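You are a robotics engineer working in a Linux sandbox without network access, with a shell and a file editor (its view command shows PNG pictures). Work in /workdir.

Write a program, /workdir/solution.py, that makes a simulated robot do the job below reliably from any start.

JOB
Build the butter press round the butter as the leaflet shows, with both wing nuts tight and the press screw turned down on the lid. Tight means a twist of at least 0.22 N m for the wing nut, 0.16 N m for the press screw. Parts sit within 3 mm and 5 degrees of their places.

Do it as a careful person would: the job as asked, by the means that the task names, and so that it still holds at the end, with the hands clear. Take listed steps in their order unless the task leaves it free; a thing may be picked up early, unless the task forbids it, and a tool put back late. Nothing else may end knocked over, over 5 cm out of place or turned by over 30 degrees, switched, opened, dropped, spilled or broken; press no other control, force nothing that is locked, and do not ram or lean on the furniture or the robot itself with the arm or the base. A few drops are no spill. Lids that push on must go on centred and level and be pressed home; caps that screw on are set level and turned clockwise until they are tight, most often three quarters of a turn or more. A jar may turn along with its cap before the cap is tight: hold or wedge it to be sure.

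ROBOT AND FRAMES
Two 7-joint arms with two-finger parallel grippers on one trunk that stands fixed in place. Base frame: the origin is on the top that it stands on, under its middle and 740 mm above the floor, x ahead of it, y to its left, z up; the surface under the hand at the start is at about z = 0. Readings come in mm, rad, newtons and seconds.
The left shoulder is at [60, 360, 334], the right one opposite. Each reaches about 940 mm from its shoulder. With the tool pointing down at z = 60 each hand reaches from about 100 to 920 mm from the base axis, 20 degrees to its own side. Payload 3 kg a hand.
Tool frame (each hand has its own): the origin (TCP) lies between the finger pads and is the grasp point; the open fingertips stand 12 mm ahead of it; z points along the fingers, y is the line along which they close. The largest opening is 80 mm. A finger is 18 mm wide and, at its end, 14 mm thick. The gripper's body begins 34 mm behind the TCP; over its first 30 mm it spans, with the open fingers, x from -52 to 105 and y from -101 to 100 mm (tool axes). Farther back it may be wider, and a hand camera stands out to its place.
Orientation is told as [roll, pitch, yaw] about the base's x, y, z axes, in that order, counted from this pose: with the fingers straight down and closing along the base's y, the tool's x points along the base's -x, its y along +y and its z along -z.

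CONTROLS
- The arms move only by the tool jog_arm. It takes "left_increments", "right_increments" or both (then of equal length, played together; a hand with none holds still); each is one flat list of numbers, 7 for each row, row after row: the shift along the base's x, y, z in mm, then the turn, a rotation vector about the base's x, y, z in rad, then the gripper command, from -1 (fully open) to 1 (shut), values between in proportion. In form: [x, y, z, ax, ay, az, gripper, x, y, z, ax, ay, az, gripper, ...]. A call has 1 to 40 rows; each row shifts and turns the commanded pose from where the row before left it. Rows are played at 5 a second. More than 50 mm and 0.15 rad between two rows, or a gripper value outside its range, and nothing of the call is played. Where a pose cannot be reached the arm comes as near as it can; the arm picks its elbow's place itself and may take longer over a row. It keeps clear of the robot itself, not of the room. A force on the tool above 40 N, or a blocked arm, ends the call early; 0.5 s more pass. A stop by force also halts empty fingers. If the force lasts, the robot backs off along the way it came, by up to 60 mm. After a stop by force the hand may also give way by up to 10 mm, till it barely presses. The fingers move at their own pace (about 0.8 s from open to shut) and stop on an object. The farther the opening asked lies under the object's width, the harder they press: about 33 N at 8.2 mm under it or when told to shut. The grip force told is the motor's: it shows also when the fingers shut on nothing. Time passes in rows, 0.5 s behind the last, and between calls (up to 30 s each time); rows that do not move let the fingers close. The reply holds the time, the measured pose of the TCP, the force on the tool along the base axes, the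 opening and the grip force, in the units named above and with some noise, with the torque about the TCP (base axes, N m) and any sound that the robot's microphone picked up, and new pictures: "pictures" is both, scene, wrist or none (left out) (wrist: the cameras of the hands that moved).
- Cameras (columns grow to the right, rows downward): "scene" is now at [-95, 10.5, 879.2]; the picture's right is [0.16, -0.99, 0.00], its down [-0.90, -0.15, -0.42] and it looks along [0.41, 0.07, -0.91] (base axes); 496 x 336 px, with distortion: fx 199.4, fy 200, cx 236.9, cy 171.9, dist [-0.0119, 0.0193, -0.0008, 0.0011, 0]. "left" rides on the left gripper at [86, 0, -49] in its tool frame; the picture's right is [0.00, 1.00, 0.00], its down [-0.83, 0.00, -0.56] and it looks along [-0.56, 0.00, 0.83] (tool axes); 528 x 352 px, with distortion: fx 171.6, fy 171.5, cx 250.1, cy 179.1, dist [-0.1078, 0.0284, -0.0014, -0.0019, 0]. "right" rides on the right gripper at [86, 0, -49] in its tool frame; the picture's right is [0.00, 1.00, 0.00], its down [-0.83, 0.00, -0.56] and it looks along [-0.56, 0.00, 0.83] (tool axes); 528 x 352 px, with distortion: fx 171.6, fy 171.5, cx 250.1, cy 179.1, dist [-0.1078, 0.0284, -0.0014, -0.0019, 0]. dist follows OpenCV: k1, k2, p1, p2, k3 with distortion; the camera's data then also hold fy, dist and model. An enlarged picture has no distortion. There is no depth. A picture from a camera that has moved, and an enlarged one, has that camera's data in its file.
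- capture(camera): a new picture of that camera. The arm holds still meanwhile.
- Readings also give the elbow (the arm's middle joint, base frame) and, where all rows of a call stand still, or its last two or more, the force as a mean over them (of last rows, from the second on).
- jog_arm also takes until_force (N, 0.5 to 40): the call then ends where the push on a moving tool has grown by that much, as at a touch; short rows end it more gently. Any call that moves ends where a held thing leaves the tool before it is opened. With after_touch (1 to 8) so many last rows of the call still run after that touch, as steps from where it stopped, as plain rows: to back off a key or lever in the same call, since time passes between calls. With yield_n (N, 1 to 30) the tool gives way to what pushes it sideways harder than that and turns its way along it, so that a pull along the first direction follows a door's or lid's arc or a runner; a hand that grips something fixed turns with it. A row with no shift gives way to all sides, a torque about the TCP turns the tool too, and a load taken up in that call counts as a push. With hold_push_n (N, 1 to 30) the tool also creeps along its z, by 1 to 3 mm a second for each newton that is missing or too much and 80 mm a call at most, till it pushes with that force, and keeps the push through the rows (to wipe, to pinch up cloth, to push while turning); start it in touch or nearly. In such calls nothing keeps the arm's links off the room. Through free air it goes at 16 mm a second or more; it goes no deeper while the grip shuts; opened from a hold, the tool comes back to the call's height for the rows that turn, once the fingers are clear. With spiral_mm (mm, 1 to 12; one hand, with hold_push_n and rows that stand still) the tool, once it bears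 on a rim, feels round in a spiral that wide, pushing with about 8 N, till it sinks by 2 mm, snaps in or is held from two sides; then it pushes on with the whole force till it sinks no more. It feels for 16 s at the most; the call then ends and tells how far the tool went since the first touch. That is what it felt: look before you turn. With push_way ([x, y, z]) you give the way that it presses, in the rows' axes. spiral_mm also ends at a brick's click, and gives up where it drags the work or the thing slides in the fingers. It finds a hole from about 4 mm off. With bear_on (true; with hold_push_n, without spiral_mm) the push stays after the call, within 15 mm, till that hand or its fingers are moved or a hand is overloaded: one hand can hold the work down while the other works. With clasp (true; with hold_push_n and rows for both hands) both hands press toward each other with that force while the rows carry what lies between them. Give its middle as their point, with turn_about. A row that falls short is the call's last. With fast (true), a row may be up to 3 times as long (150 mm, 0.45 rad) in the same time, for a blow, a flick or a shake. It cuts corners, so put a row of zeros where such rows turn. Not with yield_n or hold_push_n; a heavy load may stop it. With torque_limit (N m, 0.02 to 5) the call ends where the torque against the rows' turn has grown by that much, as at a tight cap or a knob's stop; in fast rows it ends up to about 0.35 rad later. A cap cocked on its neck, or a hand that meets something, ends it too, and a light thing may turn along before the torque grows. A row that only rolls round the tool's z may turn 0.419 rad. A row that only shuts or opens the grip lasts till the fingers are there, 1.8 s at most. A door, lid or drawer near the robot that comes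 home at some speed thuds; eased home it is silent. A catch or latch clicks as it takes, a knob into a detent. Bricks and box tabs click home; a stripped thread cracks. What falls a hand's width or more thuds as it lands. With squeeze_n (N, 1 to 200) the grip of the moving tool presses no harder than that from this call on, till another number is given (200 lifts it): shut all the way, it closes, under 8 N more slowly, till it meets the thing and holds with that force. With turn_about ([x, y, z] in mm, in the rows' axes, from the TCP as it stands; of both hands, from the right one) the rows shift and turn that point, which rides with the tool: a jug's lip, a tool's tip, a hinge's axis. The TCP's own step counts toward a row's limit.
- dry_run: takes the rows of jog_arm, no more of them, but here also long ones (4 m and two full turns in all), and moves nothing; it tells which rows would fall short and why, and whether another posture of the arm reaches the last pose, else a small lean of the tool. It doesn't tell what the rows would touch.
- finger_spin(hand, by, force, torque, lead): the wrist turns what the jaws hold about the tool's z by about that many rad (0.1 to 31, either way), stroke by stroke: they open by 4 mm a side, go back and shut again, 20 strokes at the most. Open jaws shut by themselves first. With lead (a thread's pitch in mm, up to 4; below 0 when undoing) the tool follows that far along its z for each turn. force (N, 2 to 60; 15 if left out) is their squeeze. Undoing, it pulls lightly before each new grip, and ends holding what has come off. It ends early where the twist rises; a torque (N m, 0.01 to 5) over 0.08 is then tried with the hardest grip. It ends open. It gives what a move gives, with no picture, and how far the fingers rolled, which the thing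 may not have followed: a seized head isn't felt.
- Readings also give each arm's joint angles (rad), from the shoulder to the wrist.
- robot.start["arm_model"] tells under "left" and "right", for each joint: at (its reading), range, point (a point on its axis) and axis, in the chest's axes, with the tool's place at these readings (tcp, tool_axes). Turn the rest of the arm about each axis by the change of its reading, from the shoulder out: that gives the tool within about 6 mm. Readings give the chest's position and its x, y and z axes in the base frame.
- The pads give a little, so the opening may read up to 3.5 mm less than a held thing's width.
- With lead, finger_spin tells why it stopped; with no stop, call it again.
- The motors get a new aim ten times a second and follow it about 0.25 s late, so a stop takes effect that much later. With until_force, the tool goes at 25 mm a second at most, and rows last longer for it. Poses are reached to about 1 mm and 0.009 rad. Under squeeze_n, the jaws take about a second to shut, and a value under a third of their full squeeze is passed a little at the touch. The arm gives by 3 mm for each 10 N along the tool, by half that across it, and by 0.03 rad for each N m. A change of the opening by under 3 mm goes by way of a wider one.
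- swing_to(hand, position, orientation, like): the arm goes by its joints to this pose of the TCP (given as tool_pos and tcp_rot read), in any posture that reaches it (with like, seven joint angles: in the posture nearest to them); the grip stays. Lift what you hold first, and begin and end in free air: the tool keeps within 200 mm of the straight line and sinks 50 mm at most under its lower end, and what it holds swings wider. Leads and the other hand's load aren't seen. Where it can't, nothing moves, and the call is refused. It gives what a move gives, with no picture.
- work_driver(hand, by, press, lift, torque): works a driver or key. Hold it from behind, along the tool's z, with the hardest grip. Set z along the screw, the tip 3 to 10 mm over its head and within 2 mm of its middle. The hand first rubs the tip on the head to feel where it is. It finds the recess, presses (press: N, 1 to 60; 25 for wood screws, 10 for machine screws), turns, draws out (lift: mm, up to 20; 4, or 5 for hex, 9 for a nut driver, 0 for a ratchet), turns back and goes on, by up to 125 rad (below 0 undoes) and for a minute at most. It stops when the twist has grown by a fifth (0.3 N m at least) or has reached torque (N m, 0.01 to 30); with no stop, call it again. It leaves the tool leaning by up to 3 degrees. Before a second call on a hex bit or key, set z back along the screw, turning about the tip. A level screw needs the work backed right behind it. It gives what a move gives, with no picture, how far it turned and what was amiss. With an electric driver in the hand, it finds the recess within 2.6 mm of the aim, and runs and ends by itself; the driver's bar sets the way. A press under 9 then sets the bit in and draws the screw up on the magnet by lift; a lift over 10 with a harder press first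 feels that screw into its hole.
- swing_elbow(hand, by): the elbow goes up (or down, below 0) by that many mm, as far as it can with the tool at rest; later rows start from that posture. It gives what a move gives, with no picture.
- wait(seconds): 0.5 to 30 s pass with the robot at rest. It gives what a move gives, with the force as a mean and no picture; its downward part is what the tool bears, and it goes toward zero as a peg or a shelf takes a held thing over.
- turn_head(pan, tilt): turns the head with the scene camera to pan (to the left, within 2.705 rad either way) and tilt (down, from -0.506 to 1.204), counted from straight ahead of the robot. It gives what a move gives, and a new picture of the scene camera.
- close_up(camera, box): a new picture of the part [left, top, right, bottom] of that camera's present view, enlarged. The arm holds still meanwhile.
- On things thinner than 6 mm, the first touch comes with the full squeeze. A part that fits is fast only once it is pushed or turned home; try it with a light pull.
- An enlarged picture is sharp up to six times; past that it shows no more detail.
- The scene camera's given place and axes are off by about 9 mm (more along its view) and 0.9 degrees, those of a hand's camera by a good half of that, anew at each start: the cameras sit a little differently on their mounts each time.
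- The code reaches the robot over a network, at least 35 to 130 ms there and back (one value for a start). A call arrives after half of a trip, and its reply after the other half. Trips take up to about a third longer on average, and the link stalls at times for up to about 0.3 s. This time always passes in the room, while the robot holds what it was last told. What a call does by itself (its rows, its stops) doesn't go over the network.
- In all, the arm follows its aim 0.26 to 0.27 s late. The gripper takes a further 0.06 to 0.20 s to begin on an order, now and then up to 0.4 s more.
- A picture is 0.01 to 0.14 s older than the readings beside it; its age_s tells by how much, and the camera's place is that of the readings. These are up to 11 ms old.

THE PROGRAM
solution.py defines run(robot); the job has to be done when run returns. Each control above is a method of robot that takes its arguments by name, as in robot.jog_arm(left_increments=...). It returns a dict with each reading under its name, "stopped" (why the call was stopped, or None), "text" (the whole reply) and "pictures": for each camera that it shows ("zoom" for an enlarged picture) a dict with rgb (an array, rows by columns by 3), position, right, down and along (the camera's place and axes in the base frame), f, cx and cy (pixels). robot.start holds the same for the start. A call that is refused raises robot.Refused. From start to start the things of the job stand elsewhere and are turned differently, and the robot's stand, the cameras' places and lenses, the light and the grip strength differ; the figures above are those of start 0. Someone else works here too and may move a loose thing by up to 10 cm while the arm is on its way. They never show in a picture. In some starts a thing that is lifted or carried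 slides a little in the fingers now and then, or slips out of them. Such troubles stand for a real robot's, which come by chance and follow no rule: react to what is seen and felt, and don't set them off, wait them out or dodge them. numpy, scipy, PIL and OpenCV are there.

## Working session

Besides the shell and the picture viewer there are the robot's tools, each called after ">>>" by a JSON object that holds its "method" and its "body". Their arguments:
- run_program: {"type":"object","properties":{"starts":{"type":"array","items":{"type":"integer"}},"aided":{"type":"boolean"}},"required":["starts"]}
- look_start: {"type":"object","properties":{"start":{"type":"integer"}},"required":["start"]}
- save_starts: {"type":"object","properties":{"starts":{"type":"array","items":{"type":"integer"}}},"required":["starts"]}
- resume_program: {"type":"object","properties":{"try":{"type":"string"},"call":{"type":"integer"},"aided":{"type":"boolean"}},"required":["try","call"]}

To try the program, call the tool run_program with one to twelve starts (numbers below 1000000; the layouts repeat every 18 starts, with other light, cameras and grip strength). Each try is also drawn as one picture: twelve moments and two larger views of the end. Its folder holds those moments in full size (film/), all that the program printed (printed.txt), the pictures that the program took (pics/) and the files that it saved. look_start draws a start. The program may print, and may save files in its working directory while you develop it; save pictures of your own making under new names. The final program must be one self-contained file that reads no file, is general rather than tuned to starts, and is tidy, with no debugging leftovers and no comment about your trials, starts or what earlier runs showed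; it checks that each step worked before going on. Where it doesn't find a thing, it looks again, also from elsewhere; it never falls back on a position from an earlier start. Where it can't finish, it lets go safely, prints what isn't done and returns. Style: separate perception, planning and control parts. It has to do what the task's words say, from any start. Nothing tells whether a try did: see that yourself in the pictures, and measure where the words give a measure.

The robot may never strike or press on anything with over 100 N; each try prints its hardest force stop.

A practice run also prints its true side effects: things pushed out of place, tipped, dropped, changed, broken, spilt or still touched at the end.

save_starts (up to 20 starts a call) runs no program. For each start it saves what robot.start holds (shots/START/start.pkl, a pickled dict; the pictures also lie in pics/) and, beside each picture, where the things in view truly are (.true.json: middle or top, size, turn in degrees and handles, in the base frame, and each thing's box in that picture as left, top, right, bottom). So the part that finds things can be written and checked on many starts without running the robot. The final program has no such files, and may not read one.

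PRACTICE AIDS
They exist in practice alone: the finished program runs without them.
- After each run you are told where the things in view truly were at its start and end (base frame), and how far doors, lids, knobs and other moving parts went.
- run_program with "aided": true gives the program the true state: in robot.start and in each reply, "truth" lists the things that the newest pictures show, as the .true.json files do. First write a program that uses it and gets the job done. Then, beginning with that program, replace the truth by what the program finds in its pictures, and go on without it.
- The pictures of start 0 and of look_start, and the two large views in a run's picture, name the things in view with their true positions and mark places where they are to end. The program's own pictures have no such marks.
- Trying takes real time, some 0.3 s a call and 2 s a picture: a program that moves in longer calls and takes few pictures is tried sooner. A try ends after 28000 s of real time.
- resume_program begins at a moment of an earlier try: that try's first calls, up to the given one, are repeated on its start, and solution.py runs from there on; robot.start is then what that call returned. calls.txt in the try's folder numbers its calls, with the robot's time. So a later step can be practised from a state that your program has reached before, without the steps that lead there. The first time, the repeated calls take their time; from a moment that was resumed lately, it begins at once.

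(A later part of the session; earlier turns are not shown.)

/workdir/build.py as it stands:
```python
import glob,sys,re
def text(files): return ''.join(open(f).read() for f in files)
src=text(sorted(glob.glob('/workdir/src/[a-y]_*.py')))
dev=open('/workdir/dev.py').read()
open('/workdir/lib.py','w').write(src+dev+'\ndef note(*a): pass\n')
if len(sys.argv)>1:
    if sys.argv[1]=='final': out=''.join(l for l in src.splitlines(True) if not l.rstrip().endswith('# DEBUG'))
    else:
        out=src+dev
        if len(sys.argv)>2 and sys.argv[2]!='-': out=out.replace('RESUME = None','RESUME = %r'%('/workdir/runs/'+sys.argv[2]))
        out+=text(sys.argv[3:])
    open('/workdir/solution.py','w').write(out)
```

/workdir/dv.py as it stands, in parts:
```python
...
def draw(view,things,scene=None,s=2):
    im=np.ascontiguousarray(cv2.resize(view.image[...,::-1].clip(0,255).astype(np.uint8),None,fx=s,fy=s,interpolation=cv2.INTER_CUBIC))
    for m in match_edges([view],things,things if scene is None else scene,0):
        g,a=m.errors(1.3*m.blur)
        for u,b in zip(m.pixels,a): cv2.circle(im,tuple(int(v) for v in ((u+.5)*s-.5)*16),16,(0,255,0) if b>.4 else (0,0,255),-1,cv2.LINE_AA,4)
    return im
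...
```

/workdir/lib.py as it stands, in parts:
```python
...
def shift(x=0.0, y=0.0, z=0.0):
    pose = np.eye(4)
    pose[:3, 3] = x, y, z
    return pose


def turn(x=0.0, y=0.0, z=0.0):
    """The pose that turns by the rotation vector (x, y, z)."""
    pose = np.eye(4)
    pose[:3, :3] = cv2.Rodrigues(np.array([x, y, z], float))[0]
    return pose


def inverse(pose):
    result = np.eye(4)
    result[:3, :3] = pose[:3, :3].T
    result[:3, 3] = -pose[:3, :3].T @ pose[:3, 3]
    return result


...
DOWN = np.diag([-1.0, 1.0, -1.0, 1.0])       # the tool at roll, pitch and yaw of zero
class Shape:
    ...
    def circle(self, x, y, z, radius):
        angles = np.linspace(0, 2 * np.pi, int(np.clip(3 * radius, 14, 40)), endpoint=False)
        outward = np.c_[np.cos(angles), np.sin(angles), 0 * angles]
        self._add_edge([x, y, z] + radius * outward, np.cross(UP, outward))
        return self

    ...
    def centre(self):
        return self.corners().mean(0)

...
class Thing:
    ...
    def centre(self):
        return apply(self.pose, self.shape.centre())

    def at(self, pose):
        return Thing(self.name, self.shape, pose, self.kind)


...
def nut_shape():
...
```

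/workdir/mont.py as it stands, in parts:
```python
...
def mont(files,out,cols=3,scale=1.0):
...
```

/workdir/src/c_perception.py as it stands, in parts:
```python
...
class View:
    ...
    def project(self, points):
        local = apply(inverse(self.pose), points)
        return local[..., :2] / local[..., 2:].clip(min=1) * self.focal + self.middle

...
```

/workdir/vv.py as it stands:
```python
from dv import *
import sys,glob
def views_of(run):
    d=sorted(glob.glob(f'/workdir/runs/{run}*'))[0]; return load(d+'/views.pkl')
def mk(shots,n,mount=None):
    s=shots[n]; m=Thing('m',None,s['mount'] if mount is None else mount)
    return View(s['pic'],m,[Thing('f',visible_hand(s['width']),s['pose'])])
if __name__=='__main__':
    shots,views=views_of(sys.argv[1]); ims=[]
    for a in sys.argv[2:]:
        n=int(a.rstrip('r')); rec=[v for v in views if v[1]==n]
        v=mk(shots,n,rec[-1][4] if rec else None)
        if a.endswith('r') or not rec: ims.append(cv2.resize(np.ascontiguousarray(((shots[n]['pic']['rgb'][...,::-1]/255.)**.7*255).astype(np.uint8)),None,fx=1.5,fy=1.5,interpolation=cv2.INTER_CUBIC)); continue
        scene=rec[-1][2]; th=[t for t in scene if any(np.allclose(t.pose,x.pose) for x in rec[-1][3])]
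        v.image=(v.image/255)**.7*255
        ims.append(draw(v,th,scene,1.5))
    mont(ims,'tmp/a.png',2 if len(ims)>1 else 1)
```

```bash
cd /workdir && for s in 16 3; do echo "=== $s"; ./lg 023_start$s 0 9999 230 | grep -v -E "still 0\.[6-9]|swing (left|right) \[-?0\."; done; ls runs/023_start1 | head -30; sed -n 28,36p runs/023_start1/calls.txt | cut -c1-400
```

```text
=== 16
  19   46.5 calibrated [0.79 0.81 0.82 0.81 0.83 0.81] [[7.2 -0.37 -5.9](8 -2 10) [1.97 -4.5 2.69](4 1 -6)] <board [283.0 48.9 -0.00] 115.4 err [-0.03 -0.14 -0.00] 0.4 t0>
  32   95.6 swing right [76.7 731.3 13.9](-194 -1740 359) [-0.45 -0.04 -1.02 0.91 -0.02 1.11 -1.44]
  32   95.6 TROUBLE the hand met something on its way
  43  116.7   still 0.54 <screw [501.5 -312.3 8.0] -73.6 err [-0.46 -0.29 -0.00] 0.4 t0>
  46  136.5 plan plate right slide 6.2 [0.00 0.00 30.0] 0.00 0.92 [258.2 246.2]
  48  140.1 close look 0.63 [-1.15 0.76] <plate [245.0 287.0 0.00] 79.9 err [3.0 -0.02 0.00] -0.1 t0> v48
  51  147.2 slid [0.51 0.39 0.10](2 1 -1) [-0.40 0.50 3.3]
  54  149.8 close look 0.53 [-5.1 12.5] <plate [253.1 258.7 -0.00] 79.2 err [2.09 -6.3 -0.00] 0.2 t0> v54
  57  157.9 plan plate right fit 4.8 [-20.0 0.00 21.8] 0.15 0.10 [282.8 48.8]
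  59  161.2 close look 0.30 [-1.23 -0.63] <plate [251.9 258.1 -0.00] 74.8 err [0.86 -6.9 -0.00] -4.2 t0> v59
  59  161.2 TROUBLE the plate is not where it was
  71  187.6   still 0.54 <screw [501.7 -312.4 8.0] -73.6 err [-0.34 -0.44 -0.00] 0.4 t0>
  74  201.8 plan plate right fit 4.9 [-20.0 0.00 21.8] 0.15 0.10 [282.7 49.0]
  76  205.1 close look 0.49 [-0.17 -2.63] <plate [253.6 257.7 -0.00] 79.1 err [2.62 -7.3 -0.00] 0.1 t0> v76
  79  209.6 gripped 52.7 [0.15 0.45 -0.22]
  83  221.4 sight [0.75 0.56] [-0.39 0.25 0.21](-0 -0 0) [1.80 -0.43 -0.06](3 64 -2) v83 <plate [284.4 45.2 36.6] -64.4 err [-2.89 5.7 0.61] -1.4 t0> <board [282.4 49.3 0.21] 115.4 err [-0.65 0.25 0.21] 0.4 t0>
  86  226.0 insert -0.44 [0.32 0.11 -0.44](1 -3 1) [-1.10 -1.30 0.40] [0.04 -0.02 0.03]
  90  229.8 verify 0.64 [-1.99 0.31 4.0](9 74 4) v90 <plate [283.0 47.3 26.1] -64.4 err [-3.3 5.0 0.07] -0.4 t4> <board [282.4 49.2 0.07] 115.4 err [-0.63 0.30 0.07] 0.4 t0>
  94  249.1 plan crossbar left slide 6.6 [0.00 0.00 32.0] 0.00 0.81 [443.3 79.8]
  96  252.0 close look 0.80 [0.53 0.12] <crossbar [455.8 19.9 0.00] 90.9 err [-0.17 -0.09 -1.00] -0.1 t0> v96
  99  260.1 slid [-0.20 -0.58 0.10](0 -0 1) [0.40 -2.50 4.6]
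 102  262.8 close look 0.81 [2.41 -9.4] <crossbar [445.7 70.4 0.00] 91.0 err [-0.29 -0.58 -1.00] 0.0 t0> v102
 105  273.7 plan crossbar left slide 5.5 [0.00 0.00 32.0] 0.00 0.83 [441.7 90.4]
 107  276.6 close look 0.79 [-0.08 0.04] <crossbar [445.6 70.5 0.00] 91.0 err [-0.37 -0.55 -1.00] 0.0 t0> v107
 110  282.6 stop stopped in row 5 (left hand): the force on the tool passed its limit at 40 N (the readings are from after the stop); the commanded pose is now the measured one [443.5 78.7 32.4] [-0.20 0.40 0.00] [0.03 0.00 -0.02]
 110  282.6 slid [1.79 -11.7 0.40](0 0 -1) [-0.20 0.40 0.00]
 113  285.2 close look 0.43 [3.4 1.50] <crossbar [445.1 91.9 -0.00] 91.1 err [0.07 18.9 -1.00] 0.1 t0> v113
 113  285.2 TROUBLE the crossbar is not where it was
 127  315.1   still 0.36 <crossbar [445.0 92.7 0.00] 91.1 err [-0.04 19.7 -1.00] 0.1 t0>
 127  315.1   still 0.54 <screw [501.8 -312.4 8.0] -73.6 err [-0.15 -0.44 -0.00] 0.4 t0>
 127  315.1 refound crossbar <crossbar [445.2 72.8 0.00] 91.1 err [0.16 -0.16 -1.00] 0.1 t0>
 129  327.5 plan crossbar left slide 5.4 [0.00 0.00 32.0] 0.00 0.83 [441.2 92.8]
 131  330.4 close look 0.81 [0.09 0.05] <crossbar [445.3 72.9 0.00] 91.1 err [0.26 -0.11 -1.00] 0.1 t0> v131
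 134  336.5 stop stopped in row 5 (left hand): the force on the tool passed its limit at 40 N (the readings are from after the stop); the commanded pose is now the measured one [442.8 81.5 32.3] [-0.30 0.60 0.50] [-0.02 0.04 -0.03
 134  336.5 slid [1.64 -11.3 0.30](2 -2 -3) [-0.30 0.60 0.50]
 137  339.1 close look 0.41 [3.5 -0.19] <crossbar [444.7 92.6 -0.00] 90.9 err [-0.30 18.6 -1.00] -0.1 t0> v137
 137  339.1 TROUBLE the crossbar is not where it was
 150  367.9   still 0.55 <screw [501.7 -312.3 8.0] -73.6 err [-0.32 -0.33 -0.00] 0.4 t0>
 150  367.9   still 0.37 <crossbar [444.9 93.1 0.00] 91.1 err [-0.05 19.1 -1.00] 0.1 t0>
 150  367.9 refound crossbar <crossbar [445.0 73.8 -0.00] 90.9 err [-0.03 -0.18 -1.00] -0.1 t0>
 152  380.1 plan crossbar left slide 6.1 [0.00 0.00 32.0] 0.00 0.82 [441.0 93.8]
 154  383.0 close look 0.79 [0.13 0.06] <crossbar [445.1 73.9 0.00] 91.0 err [0.10 -0.12 -1.00] -0.0 t0> v154
 157  389.2 slid [0.63 -0.42 0.40](0 -2 0) [0.90 -2.20 3.0]
 160  391.8 close look 0.80 [1.64 -7.3] <crossbar [442.6 86.6 0.00] 91.0 err [0.61 -0.44 -1.00] -0.0 t0> v160
 163  398.3 plan butter left fit 5.4 [-10.0 0.00 28.9] 0.45 0.00 [282.9 48.9]
 165  401.9 close look 0.54 [0.95 -0.68] <butter [242.9 477.6 4.0] 59.4 err [-0.08 -0.35 -0.50] 0.4 t0> v165
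 168  407.4 gripped 47.9 [-0.66 -0.37 0.44]
 170  415.6 stop stopped in row 27 (left hand): the held thing left the tool; the commanded pose is now the measured one [269.5 155.9 221.4] [-0.50 0.40 0.00] [-0.03 -0.02 0.00]
 170  415.6 TROUBLE the part slipped out of the fingers
 184  444.9   still 0.53 <screw [501.8 -312.4 8.0] -73.6 err [-0.22 -0.36 -0.00] 0.4 t0>
 184  444.9   still 0.00 <butter [242.9 477.6 4.0] 59.4 err [-10.1 237.6 3.5] 68.4 t0>
 184  444.9 refound butter <butter [254.7 238.1 4.0] 170.4 err [1.66 -1.94 3.5] -0.6 t0>
 184  444.9 TROUBLE no hand can bring the butter to its place
 195  469.4   still 0.51 <screw [501.5 -312.3 8.0] -73.6 err [-0.48 -0.32 -0.00] 0.4 t0>
 195  469.4 TROUBLE no hand can bring the butter to its place
<run_path>.Trouble: it was tried too often

 195  469.4 END 542.5 86.7
=== 3
  19   45.1 calibrated [0.84 0.86 0.87 0.84 0.86 0.88] [[-0.27 2.65 9.2](14 2 -1) [4.7 3.6 -1.93](-8 -2 -5)] <board [322.8 84.3 -0.00] 87.8 err [0.84 0.26 -0.00] -0.2 t0>
  33   89.7 plan plate right fit 1.92 [10.0 0.00 21.8] 0.15 1.08 [322.9 84.3]
  35   93.4 close look 0.90 [-0.08 -0.19] <plate [197.1 184.8 0.00] 88.9 err [1.08 -0.19 0.00] -0.1 t0> v35
  38   98.0 gripped 52.5 [0.36 -0.09 0.78]
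  41  103.4 sight [0.86 0.94] [-0.20 -0.29 0.01](0 0 -1) [0.08 -0.36 0.15](1 -7 -1) v41 <plate [324.1 84.2 37.2] 87.9 err [0.11 -0.85 0.16] -0.1 t0> <board [322.7 84.0 0.01] 87.8 err [0.75 0.02 0.01] -0.2 t0>
  44  107.9 insert -0.17 [0.23 -0.36 -0.17](2 -1 1) [-0.40 -2.30 1.50] [-0.06 0.01 -0.08]
  48  111.6 verify 0.95 [0.72 -0.49 -0.74](-2 -5 2) v48 <plate [323.2 83.9 21.3] 87.9 err [0.15 -0.14 -0.71] -0.1 t0> <board [322.6 83.2 0.03] 87.8 err [0.64 -0.83 0.03] -0.2 t0>
  52  138.3 plan crossbar left slide 0.30 [0.00 0.00 32.0] 0.00 0.84 [441.5 81.5]
  54  141.2 close look 0.80 [0.30 -0.34] <crossbar [493.8 61.2 0.00] 89.5 err [0.78 1.21 -1.00] 0.5 t0> v54
  57  148.8 slid [-0.98 -0.25 -0.40](-0 -0 -0) [-0.80 -0.20 -0.20]
  60  151.3 close look 0.15 [-2.20 0.21] <crossbar [439.3 81.8 0.00] 89.7 err [-48.7 19.8 -1.00] 0.7 t0> v60
  60  151.3 TROUBLE the crossbar is not where it was
  73  179.1   still 0.00 <crossbar [441.5 81.5 0.00] 89.5 err [-46.5 19.5 -1.00] 0.5 t0>
  73  179.1 refound crossbar <crossbar [488.5 63.6 -0.00] 89.4 err [0.46 1.55 -1.00] 0.4 t0>
  75  197.4 plan crossbar left slide 0.20 [0.00 0.00 32.0] 0.00 0.86 [444.5 63.6]
  77  200.2 close look 0.79 [0.43 -0.27] <crossbar [488.9 63.3 -0.00] 89.4 err [0.89 1.28 -1.00] 0.4 t0> v77
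  80  207.6 slid [1.14 -0.85 0.30](-0 -4 2) [2.40 -0.50 5.6]
  83  210.1 close look 0.36 [5.7 0.06] <crossbar [450.1 63.6 0.00] 86.4 err [-8.9 1.62 -1.00] -5.6 t0> v83
  83  210.1 TROUBLE the crossbar is not where it was
  96  238.2   still 0.26 <crossbar [446.4 63.0 0.00] 88.6 err [-12.6 0.99 -1.00] -3.4 t0>
  96  238.2 refound crossbar <crossbar [460.4 63.0 0.00] 91.8 err [1.37 0.99 -1.00] -0.2 t0>
  98  259.0 plan crossbar left slide -0.15 [0.00 0.00 32.0] 0.00 0.83 [444.4 63.0]
 100  262.0 close look 0.78 [0.24 -0.15] <crossbar [460.6 62.8 -0.00] 91.8 err [1.61 0.84 -1.00] -0.2 t0> v100
 103  268.2 slid [2.93 -0.89 0.30](0 -5 1) [2.00 -1.00 7.0]
 106  270.8 close look 0.79 [5.6 -0.23] <crossbar [449.9 62.8 0.00] 92.1 err [0.94 0.76 -1.00] 0.1 t0> v106
 110  291.1 plan crossbar right carry 5.4 [0.00 0.00 20.5] 0.00 0.79 [148.0 84.0]
 112  294.0 close look 0.80 [-0.65 -1.52] <crossbar [449.3 61.2 0.00] 92.1 err [0.29 -0.76 -1.00] 0.1 t0> v112
 115  298.3 gripped 33.9 [-0.61 -0.66 0.50]
 117  302.6 stop stopped in row 11 (right hand): the held thing left the tool; the commanded pose is now the measured one [430.8 61.0 198.4] [-0.90 -0.10 -0.50] [0.00 0.01 0.02]
 117  302.6 TROUBLE the part slipped out of the fingers
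<run_path>.Trouble: it was tried too often

 118  305.0 END 401.2 80.3
calls.txt
film
film.png
log.txt
pics
printed.txt
solution.py
state107.pkl
state124.pkl
state143.pkl
state200.pkl
state219.pkl
state237.pkl
state255.pkl
state275.pkl
state294.pkl
state30.pkl
state313.pkl
state398.pkl
views.pkl
28 62.7 s swing_to
29 63.4 s jog_arm
30 63.5 s close_up
31 85.9 s swing_to
32 89.0 s swing_to
33 91.8 s swing_to
34 92.6 s jog_arm
35 92.6 s close_up
36 94.5 s swing_to
```

```bash
cd /workdir && grep -rh "row's line" runs/*/printed.txt runs/*/log.txt | sed -E 's/^[^s]*stop/stop/' | cut -c1-330 | sed -E 's/row [0-9]+/row N/' | cut -c1-260 | sort | uniq -c | sort -rn | head -5; cat x4.py; ./lg 02[012]_ 0 9999 | tail -30
```

```text
      6 stopped in row N (right hand): the force on the tool changed by as much as was asked; the commanded pose now lies on the row's line, as far along as the tool got

def _w(self):
    L, R = self.hands; rb = L.robot
    R.go(R.front); L.go(L.front); L.retire()
    R.swing(shift(380, 130, 450) @ turn(x=1.35) @ DOWN)
    r = rb.close_up(camera='scene', box=[150, 20, 380, 176]); np.save('zoom.npy', r['pictures']['zoom']['rgb'])
    pickle.dump((r['pictures']['zoom'], R.pose), open('z.pkl', 'wb'))
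    R.swing(R.front); R.retire()
    tilt = .7
    t = shift(200, 297, 18 + 12 * np.cos(tilt) + 9 * np.sin(tilt)) @ turn(z=-.1) @ turn(y=tilt) @ DOWN
    L.swing(L.front); L.swing(L.arm.ready(t)); L.opening = 16
    note('room', L.arm.descent(t, 15).room, L.can_follow(L.arm.descent(t, 15)))
    L.go_by(*L.arm.way_down(t, 15)[:3])
    note('touch', L.touch(raised(t, -6), 5, row=1.5), difference(t, L.pose), L.force)
    for k in range(5):
        L.play(path(L.aim, shift(14, -7, 0) @ L.aim, row=(4, .1), eased=False) )
        note('drag', difference(t, L.pose), L.force)
        L.play([raised(L.aim, (L.force[2] - 6) * .2)])
    L.go(raised(L.aim, 40)); v = L.look([(200, 200, 0), (350, 350, 0)])
    note([ (x['name'], x['centre'], x['yaw']) for x in _state['truth'] if 'plate' in x['name']])
Job.work = _w
   4    8.8 rest 69 True [-1.19 -0.52 -0.01 2.36 -0.01 1.30 0.00]
   5   10.9 swing right [0.00 -0.50 -0.10](2 -2 2) [-0.13 0.00 0.13 -0.00 -0.01 0.00 0.01]
  20   10.9   hd 90 0 [[-60 180 [the arm would meet the other arm]] [-25 200 [the arm would meet the robot's body]] [0 260 [the arm would meet the other arm]] [25 None [the arm is stretched]]]
  37   10.9   hd 90 0.40 [[-60 140 []] [-25 200 [the arm would meet the robot's body]] [0 230 [the arm would meet the robot's body]] [25 None [the arm is stretched]]]
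  39   17.0 swing right [-0.10 0.00 0.20](0 0 -2) [-0.13 0.00 0.13 -0.00 -0.01 0.00 0.00]
  52   17.0   hd 0 0 [[-60 200 [the arm would meet the robot's body]] [-25 230 [the arm would meet the robot's body]] [0 260 [the arm would meet the other arm]] [25 None [the arm is stretched]]]
  54   20.8 swing right [-0.10 -0.20 -0.10](4 -4 0) [-0.15 0.00 0.15 -0.00 -0.01 0.01 0.00]
  66   20.8   hd 45 0 [[-60 230 [the arm would meet the robot's body]] [-25 230 [the arm would meet the robot's body]] [0 260 [the arm would meet the other arm]] [25 None [the arm is stretched]]]
  67   23.4 swing left [0.66 -0.08 0.00](0 0 -0) [0.12 0.00 -0.12 -0.00 -0.00 -0.00 -0.00]
  67   23.4 rest 105 True [-1.72 -0.01 -0.12 1.85 -0.00 1.30 0.00]
  69   26.5 swing right [0.30 -0.10 0.50](0 -2 -0) [-0.18 0.00 0.18 -0.00 -0.01 -0.00 0.01]
  86   26.5   hd 90 0 [[-60 160 [the arm would meet the robot's body]] [-25 200 [the arm would meet the robot's body]] [0 230 [the arm would meet the robot's body]] [25 None [the arm is stretched]]]
 103   26.5   hd 90 0.40 [[-60 140 []] [-25 200 [the arm would meet the robot's body]] [0 230 [the arm would meet the robot's body]] [25 None [the arm is stretched]]]
 105   32.7 swing right [-0.10 -0.30 0.40](0 2 3) [-0.17 0.00 0.17 -0.00 -0.01 -0.00 0.01]
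 119   32.7   hd 0 0 [[-60 200 [the arm would meet the robot's body]] [-25 230 [the arm would meet the robot's body]] [0 230 [the arm would meet the robot's body]] [25 None [the arm is stretched]]]
 121   36.6 swing right [0.30 -0.10 0.50](-1 -2 -2) [-0.20 0.00 0.20 -0.00 -0.01 0.00 0.00]
 135   36.6   hd 45 0 [[-60 230 [the arm would meet the robot's body]] [-25 230 [the arm would meet the robot's body]] [0 200 [the arm would meet the other arm]] [25 None [the arm is stretched]]]
 136   40.1 swing left [-0.48 -0.64 0.10](-4 -2 1) [0.49 -0.00 -0.49 0.00 -0.00 -0.01 0.00]
 136   40.1 rest 140 True [-1.95 -0.01 -0.49 1.85 -0.01 1.29 0.00]
 138   43.2 swing right [-0.10 -0.20 0.00](3 5 -2) [-0.22 0.00 0.22 -0.00 -0.02 -0.00 0.01]
 155   43.2   hd 90 0 [[-60 160 [the arm would meet the robot's body]] [-25 200 [the arm would meet the robot's body]] [0 230 [the arm would meet the other arm]] [25 None [the arm is stretched]]]
 172   43.2   hd 90 0.40 [[-60 140 []] [-25 200 [the arm would meet the robot's body]] [0 230 [the arm would meet the robot's body]] [25 None [the arm is stretched]]]
 174   49.4 swing right [0.20 -0.50 0.10](0 -2 -2) [-0.21 0.00 0.21 -0.00 -0.01 0.00 0.01]
 188   49.4   hd 0 0 [[-60 200 [the arm would meet the robot's body]] [-25 230 [the arm would meet the robot's body]] [0 230 [the arm would meet the other arm]] [25 None [the arm is stretched]]]
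 190   53.3 swing right [0.20 -0.10 -0.40](0 6 0) [-0.23 -0.00 0.23 0.00 -0.02 -0.00 0.01]
 204   53.3   hd 45 0 [[-60 230 [the arm would meet the robot's body]] [-25 230 [the arm would meet the robot's body]] [0 200 [the arm would meet the other arm]] [25 None [the arm is stretched]]]
 204   53.3 END 106.2 2.10
```

View /workdir/runs/023_start16/film.png

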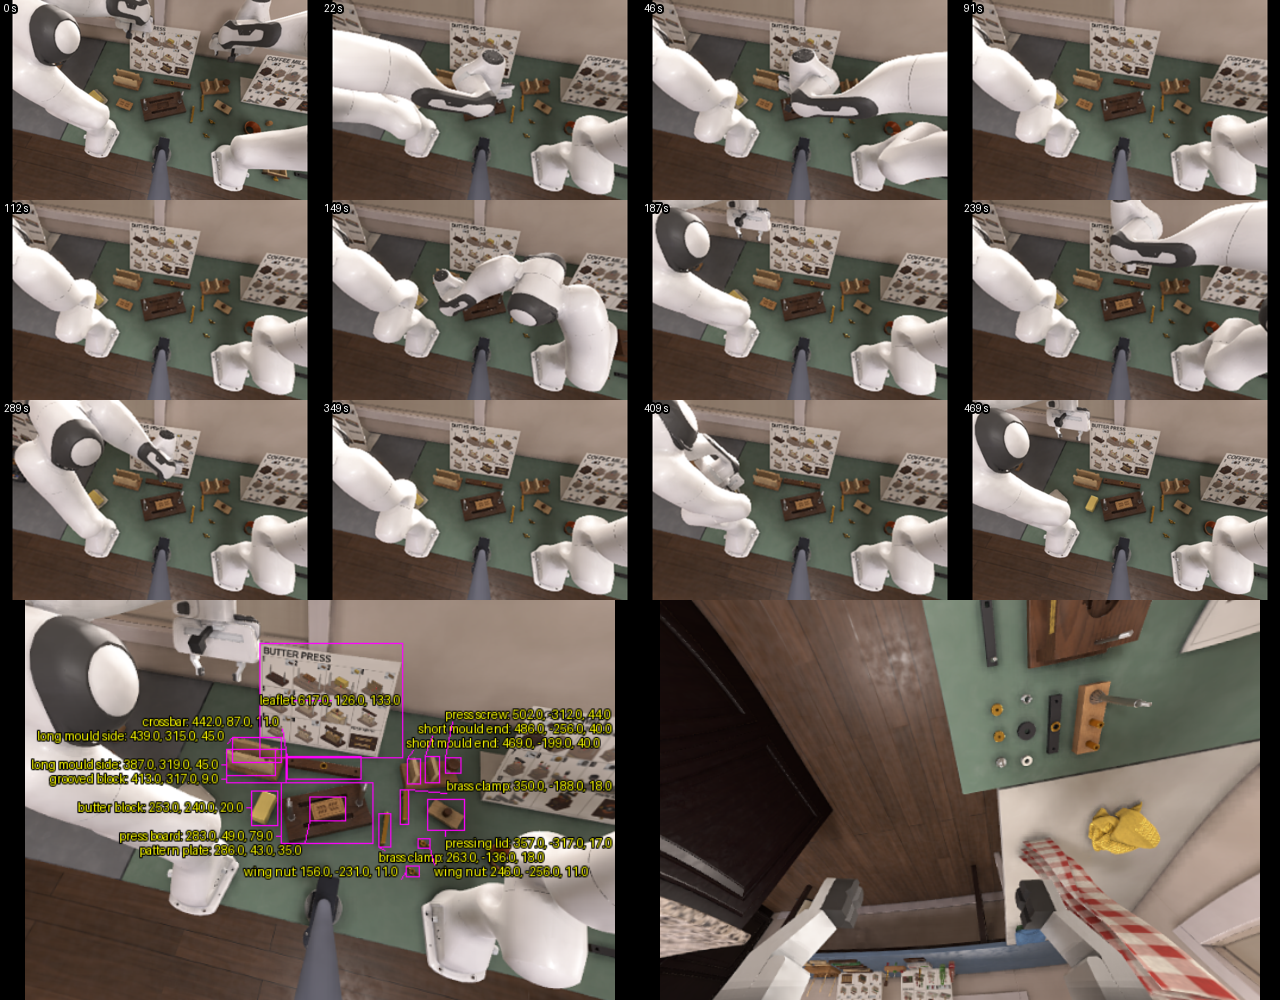

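```bash
cd /workdir && python build.py && python vv.py 023_start16 48 76 83 90 && cp tmp/a.png tmp/b.png && python vv.py 023_start1 325 410 410r 155 && ls tmp/*.png | head -30; cat dv.py
```

```text
tmp/a.png
tmp/a1.png
tmp/a13.png
tmp/a2.png
tmp/a3.png
tmp/a7.png
tmp/b.png
tmp/c.png
tmp/m0.png
tmp/m1.png
from lib import *
import pickle,time
from mont import mont
NAMES={'press board':'board','pattern plate':'plate','butter block':'butter','long mould side':'side','short mould end':'end','brass clamp':'clamp','pressing lid':'lid','crossbar':'crossbar','wing nut':'nut','press screw':'screw','grooved block':'rack','holding block':'block'}
def pose_of(p):
    T=shift(*p[0]); T[:3,:3]=p[1]; return T
def view_of(s,mounts,w=80):
    return View(s['pic'],mounts[s['hand']],[Thing('f',finger_shape(w),pose_of(s['pose']))])
def truth_things(T):
    out=[]
    for t in T:
        if t['name'] in NAMES:
            n=NAMES[t['name']];k=KINDS[n]; out.append(Thing(n,k.shape,shift(*t['centre'][:2],k.foot)@turn(z=np.radians(t['yaw'])),k))
    return out
def draw(view,things,scene=None,s=2):
    im=np.ascontiguousarray(cv2.resize(view.image[...,::-1].clip(0,255).astype(np.uint8),None,fx=s,fy=s,interpolation=cv2.INTER_CUBIC))
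    for m in match_edges([view],things,things if scene is None else scene,0):
        g,a=m.errors(1.3*m.blur)
        for u,b in zip(m.pixels,a): cv2.circle(im,tuple(int(v) for v in ((u+.5)*s-.5)*16),16,(0,255,0) if b>.4 else (0,0,255),-1,cv2.LINE_AA,4)
    return im
def err(t,T):
    c=[x for x in T if x.name==t.name]
    if not c: return np.zeros(3)
    x=min(c,key=lambda x:norm(x.pose[:2,3]-t.pose[:2,3])); p=t.kind.period
    return np.r_[t.pose[:2,3]-x.pose[:2,3], np.degrees((heading(t.pose)-heading(x.pose)+p/2)%p-p/2) if p else 0]
```

View /workdir/tmp/b.png

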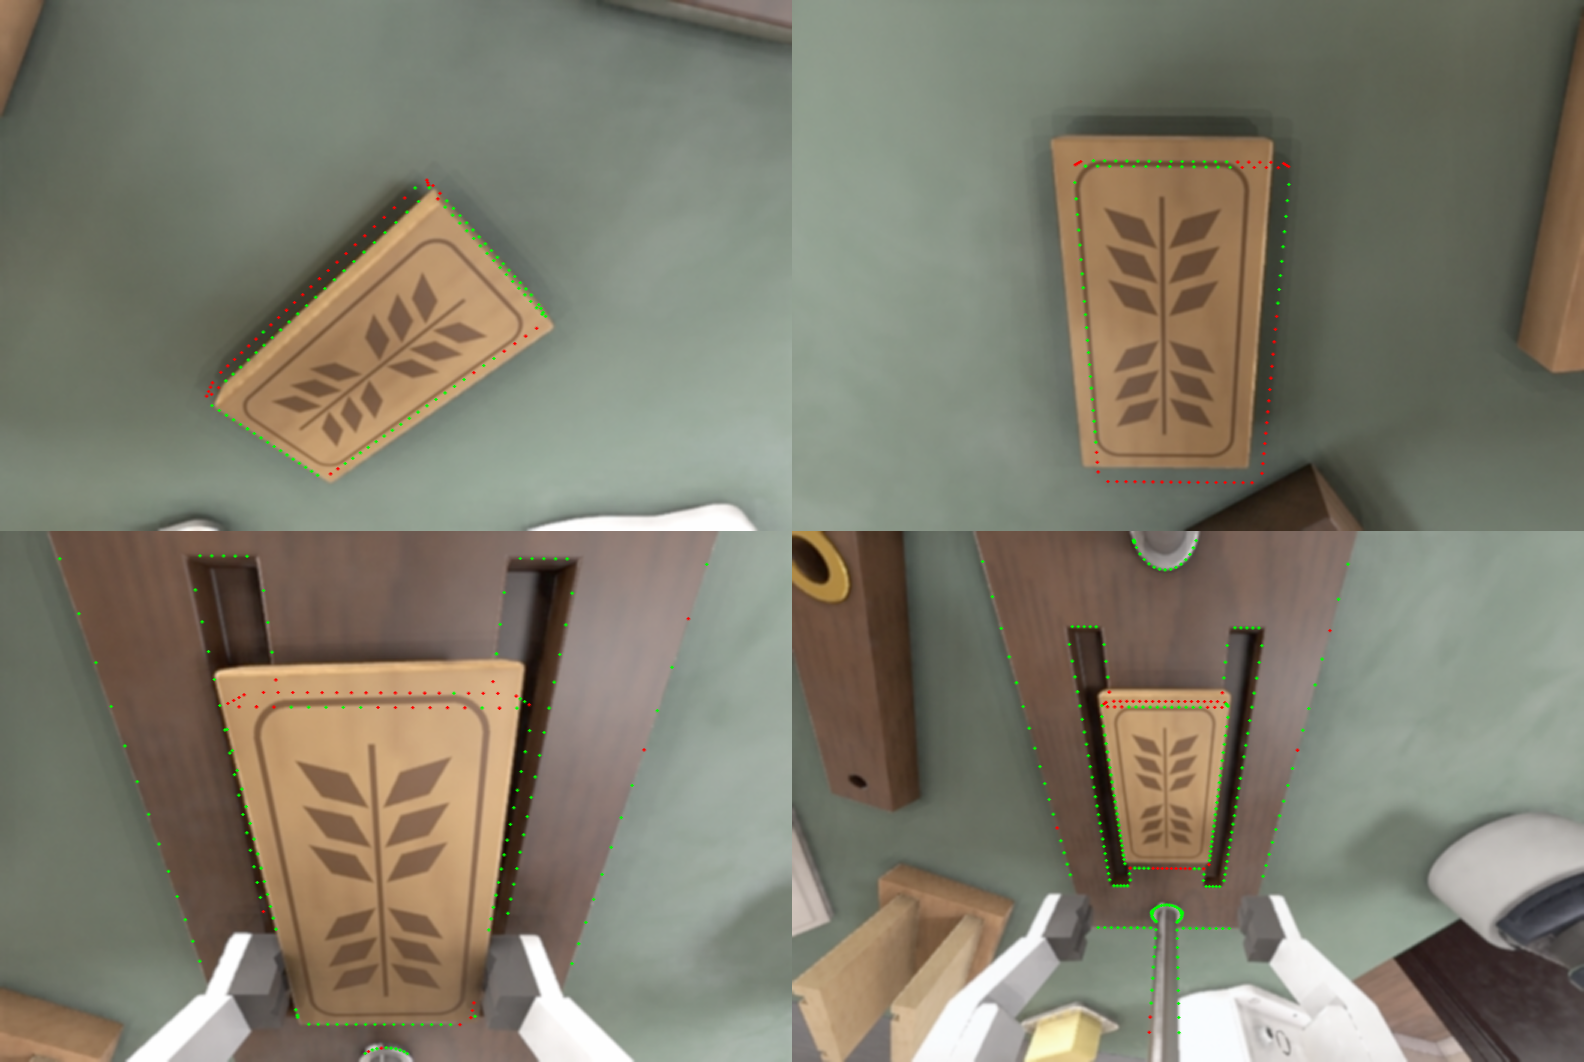

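View /workdir/tmp/a.png

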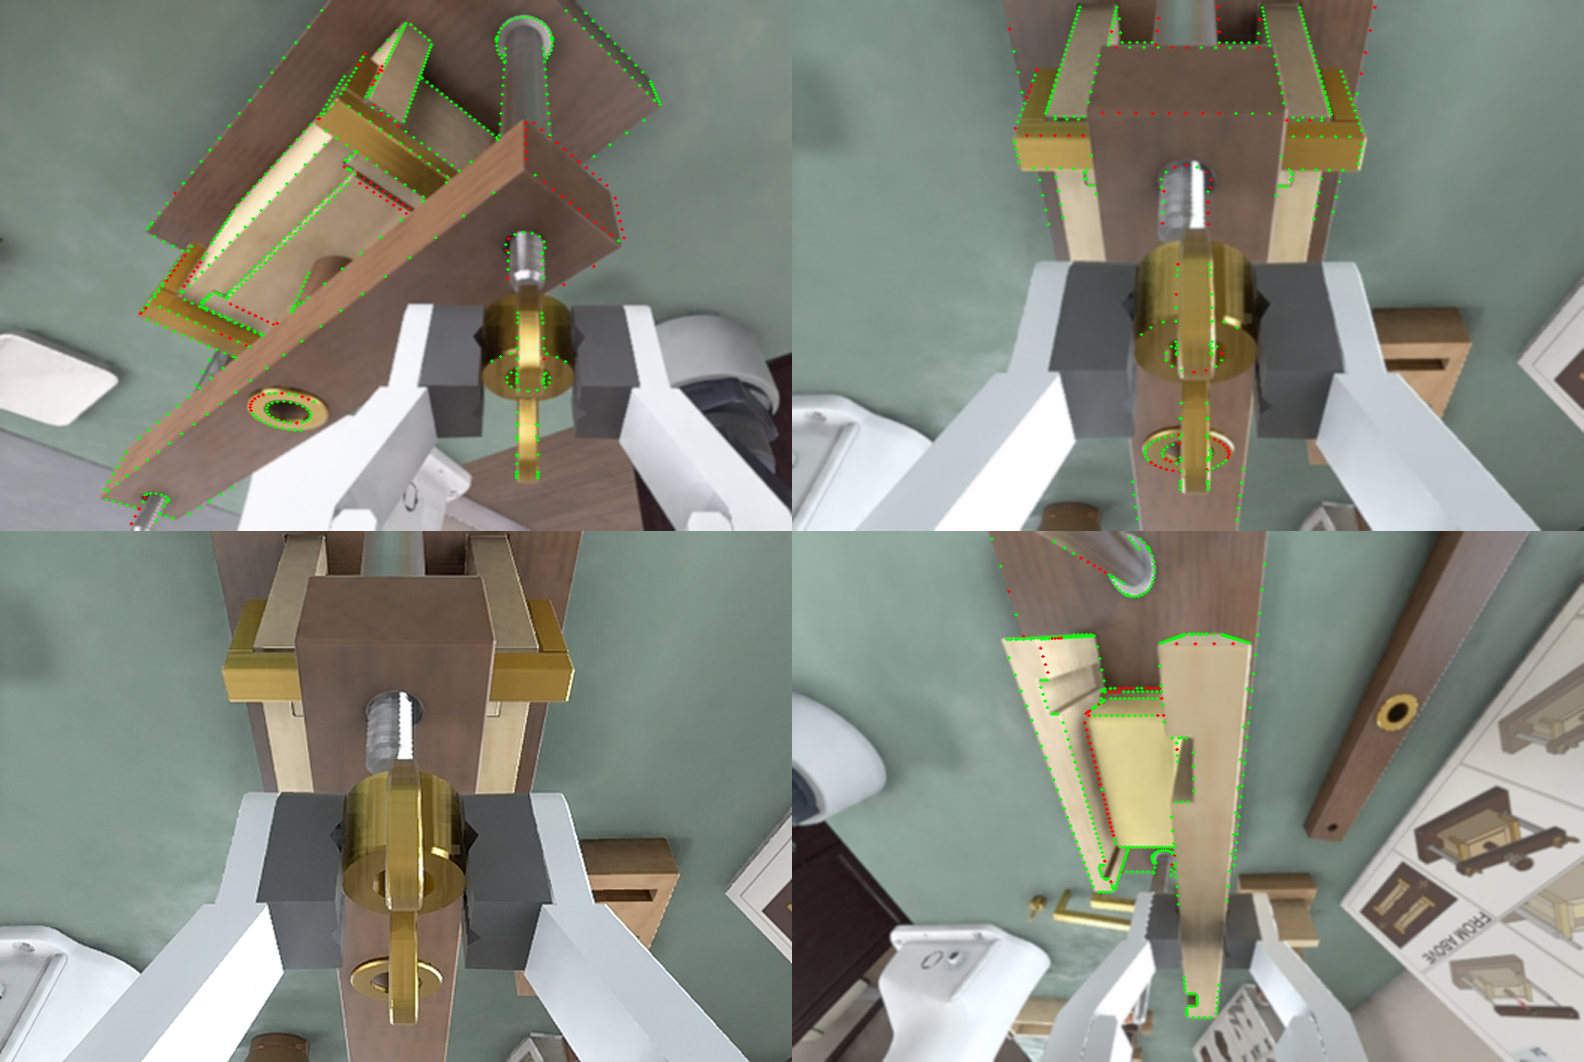

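```bash
cd /workdir && cat > t6.py <<'EOF'
from vv import *
shots,views=views_of('023_start1')
def rec(n): return [v for v in views if v[1]==n][-1]
ims=[]
sh=nut_shape().circle(0,0,0,8.5)
for look,sight in (319,325),(404,410):
    r=rec(look); nut=r[3][0].at(r[3][0].pose); nut.shape=sh
    v=mk(shots,look,r[4])
    def crop(v,t,S=4):
        v.image=(shots[v.n]['pic']['rgb'].astype(np.float32)/255)**.7*255
        c=v.project(t.centre()[None])[0]; im=draw(v,[t],[t],S); w=330
        x,y=(c*S).astype(int); im=cv2.copyMakeBorder(im,w,w,w,w,0)
        return im[y:y+2*w,x:x+2*w]
    v.n=look; ims.append(crop(v,nut))
    r=rec(sight); s=shots[sight]; t=r[3][0]
    held=inverse(s['pose'])@t.pose; print(held.round(3))
    v=mk(shots,sight,r[4]); v.n=sight
    held0=inverse(shift(0,0,13.5)@DOWN); 
    if held0[0,0]*held[0,0]<0: held0=held0@turn(z=np.pi)
    t0=Thing('nut',sh,s['pose']@held0); ims.append(crop(v,t0))
    print([ (x['centre'],x['yaw']) for x in s['truth'] if 'nut' in x['name']], t0.centre(), t.centre())
mont(ims,'tmp/a.png',2)
EOF
python t6.py
```

```text
[[-1.0000e+00 -1.0000e-03 -2.5000e-02 -8.7500e-01]
 [-1.0000e-03  1.0000e+00 -1.0000e-03 -0.0000e+00]
 [ 2.5000e-02 -1.0000e-03 -1.0000e+00  1.3707e+01]
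 [ 0.0000e+00  0.0000e+00  0.0000e+00  1.0000e+00]]
[([148.0, -194.0, 11.0], -110.0), ([308.0, -61.0, 178.0], -37.0)] [309.19003081 -62.09245918 177.70003125] [308.2831803  -61.38703024 177.49528344]
[[ 1.0000e+00 -3.0000e-03  1.5000e-02 -1.8530e+00]
 [-3.0000e-03 -1.0000e+00 -1.0000e-03  2.6400e-01]
 [ 1.5000e-02  1.0000e-03 -1.0000e+00  1.3921e+01]
 [ 0.0000e+00  0.0000e+00  0.0000e+00  1.0000e+00]]
[([279.0, 153.0, 178.0], -82.0), ([305.0, -63.0, 157.0], -63.0)] [278.78891104 152.88845528 177.00005125] [279.25390477 151.24954947 176.58355655]
```

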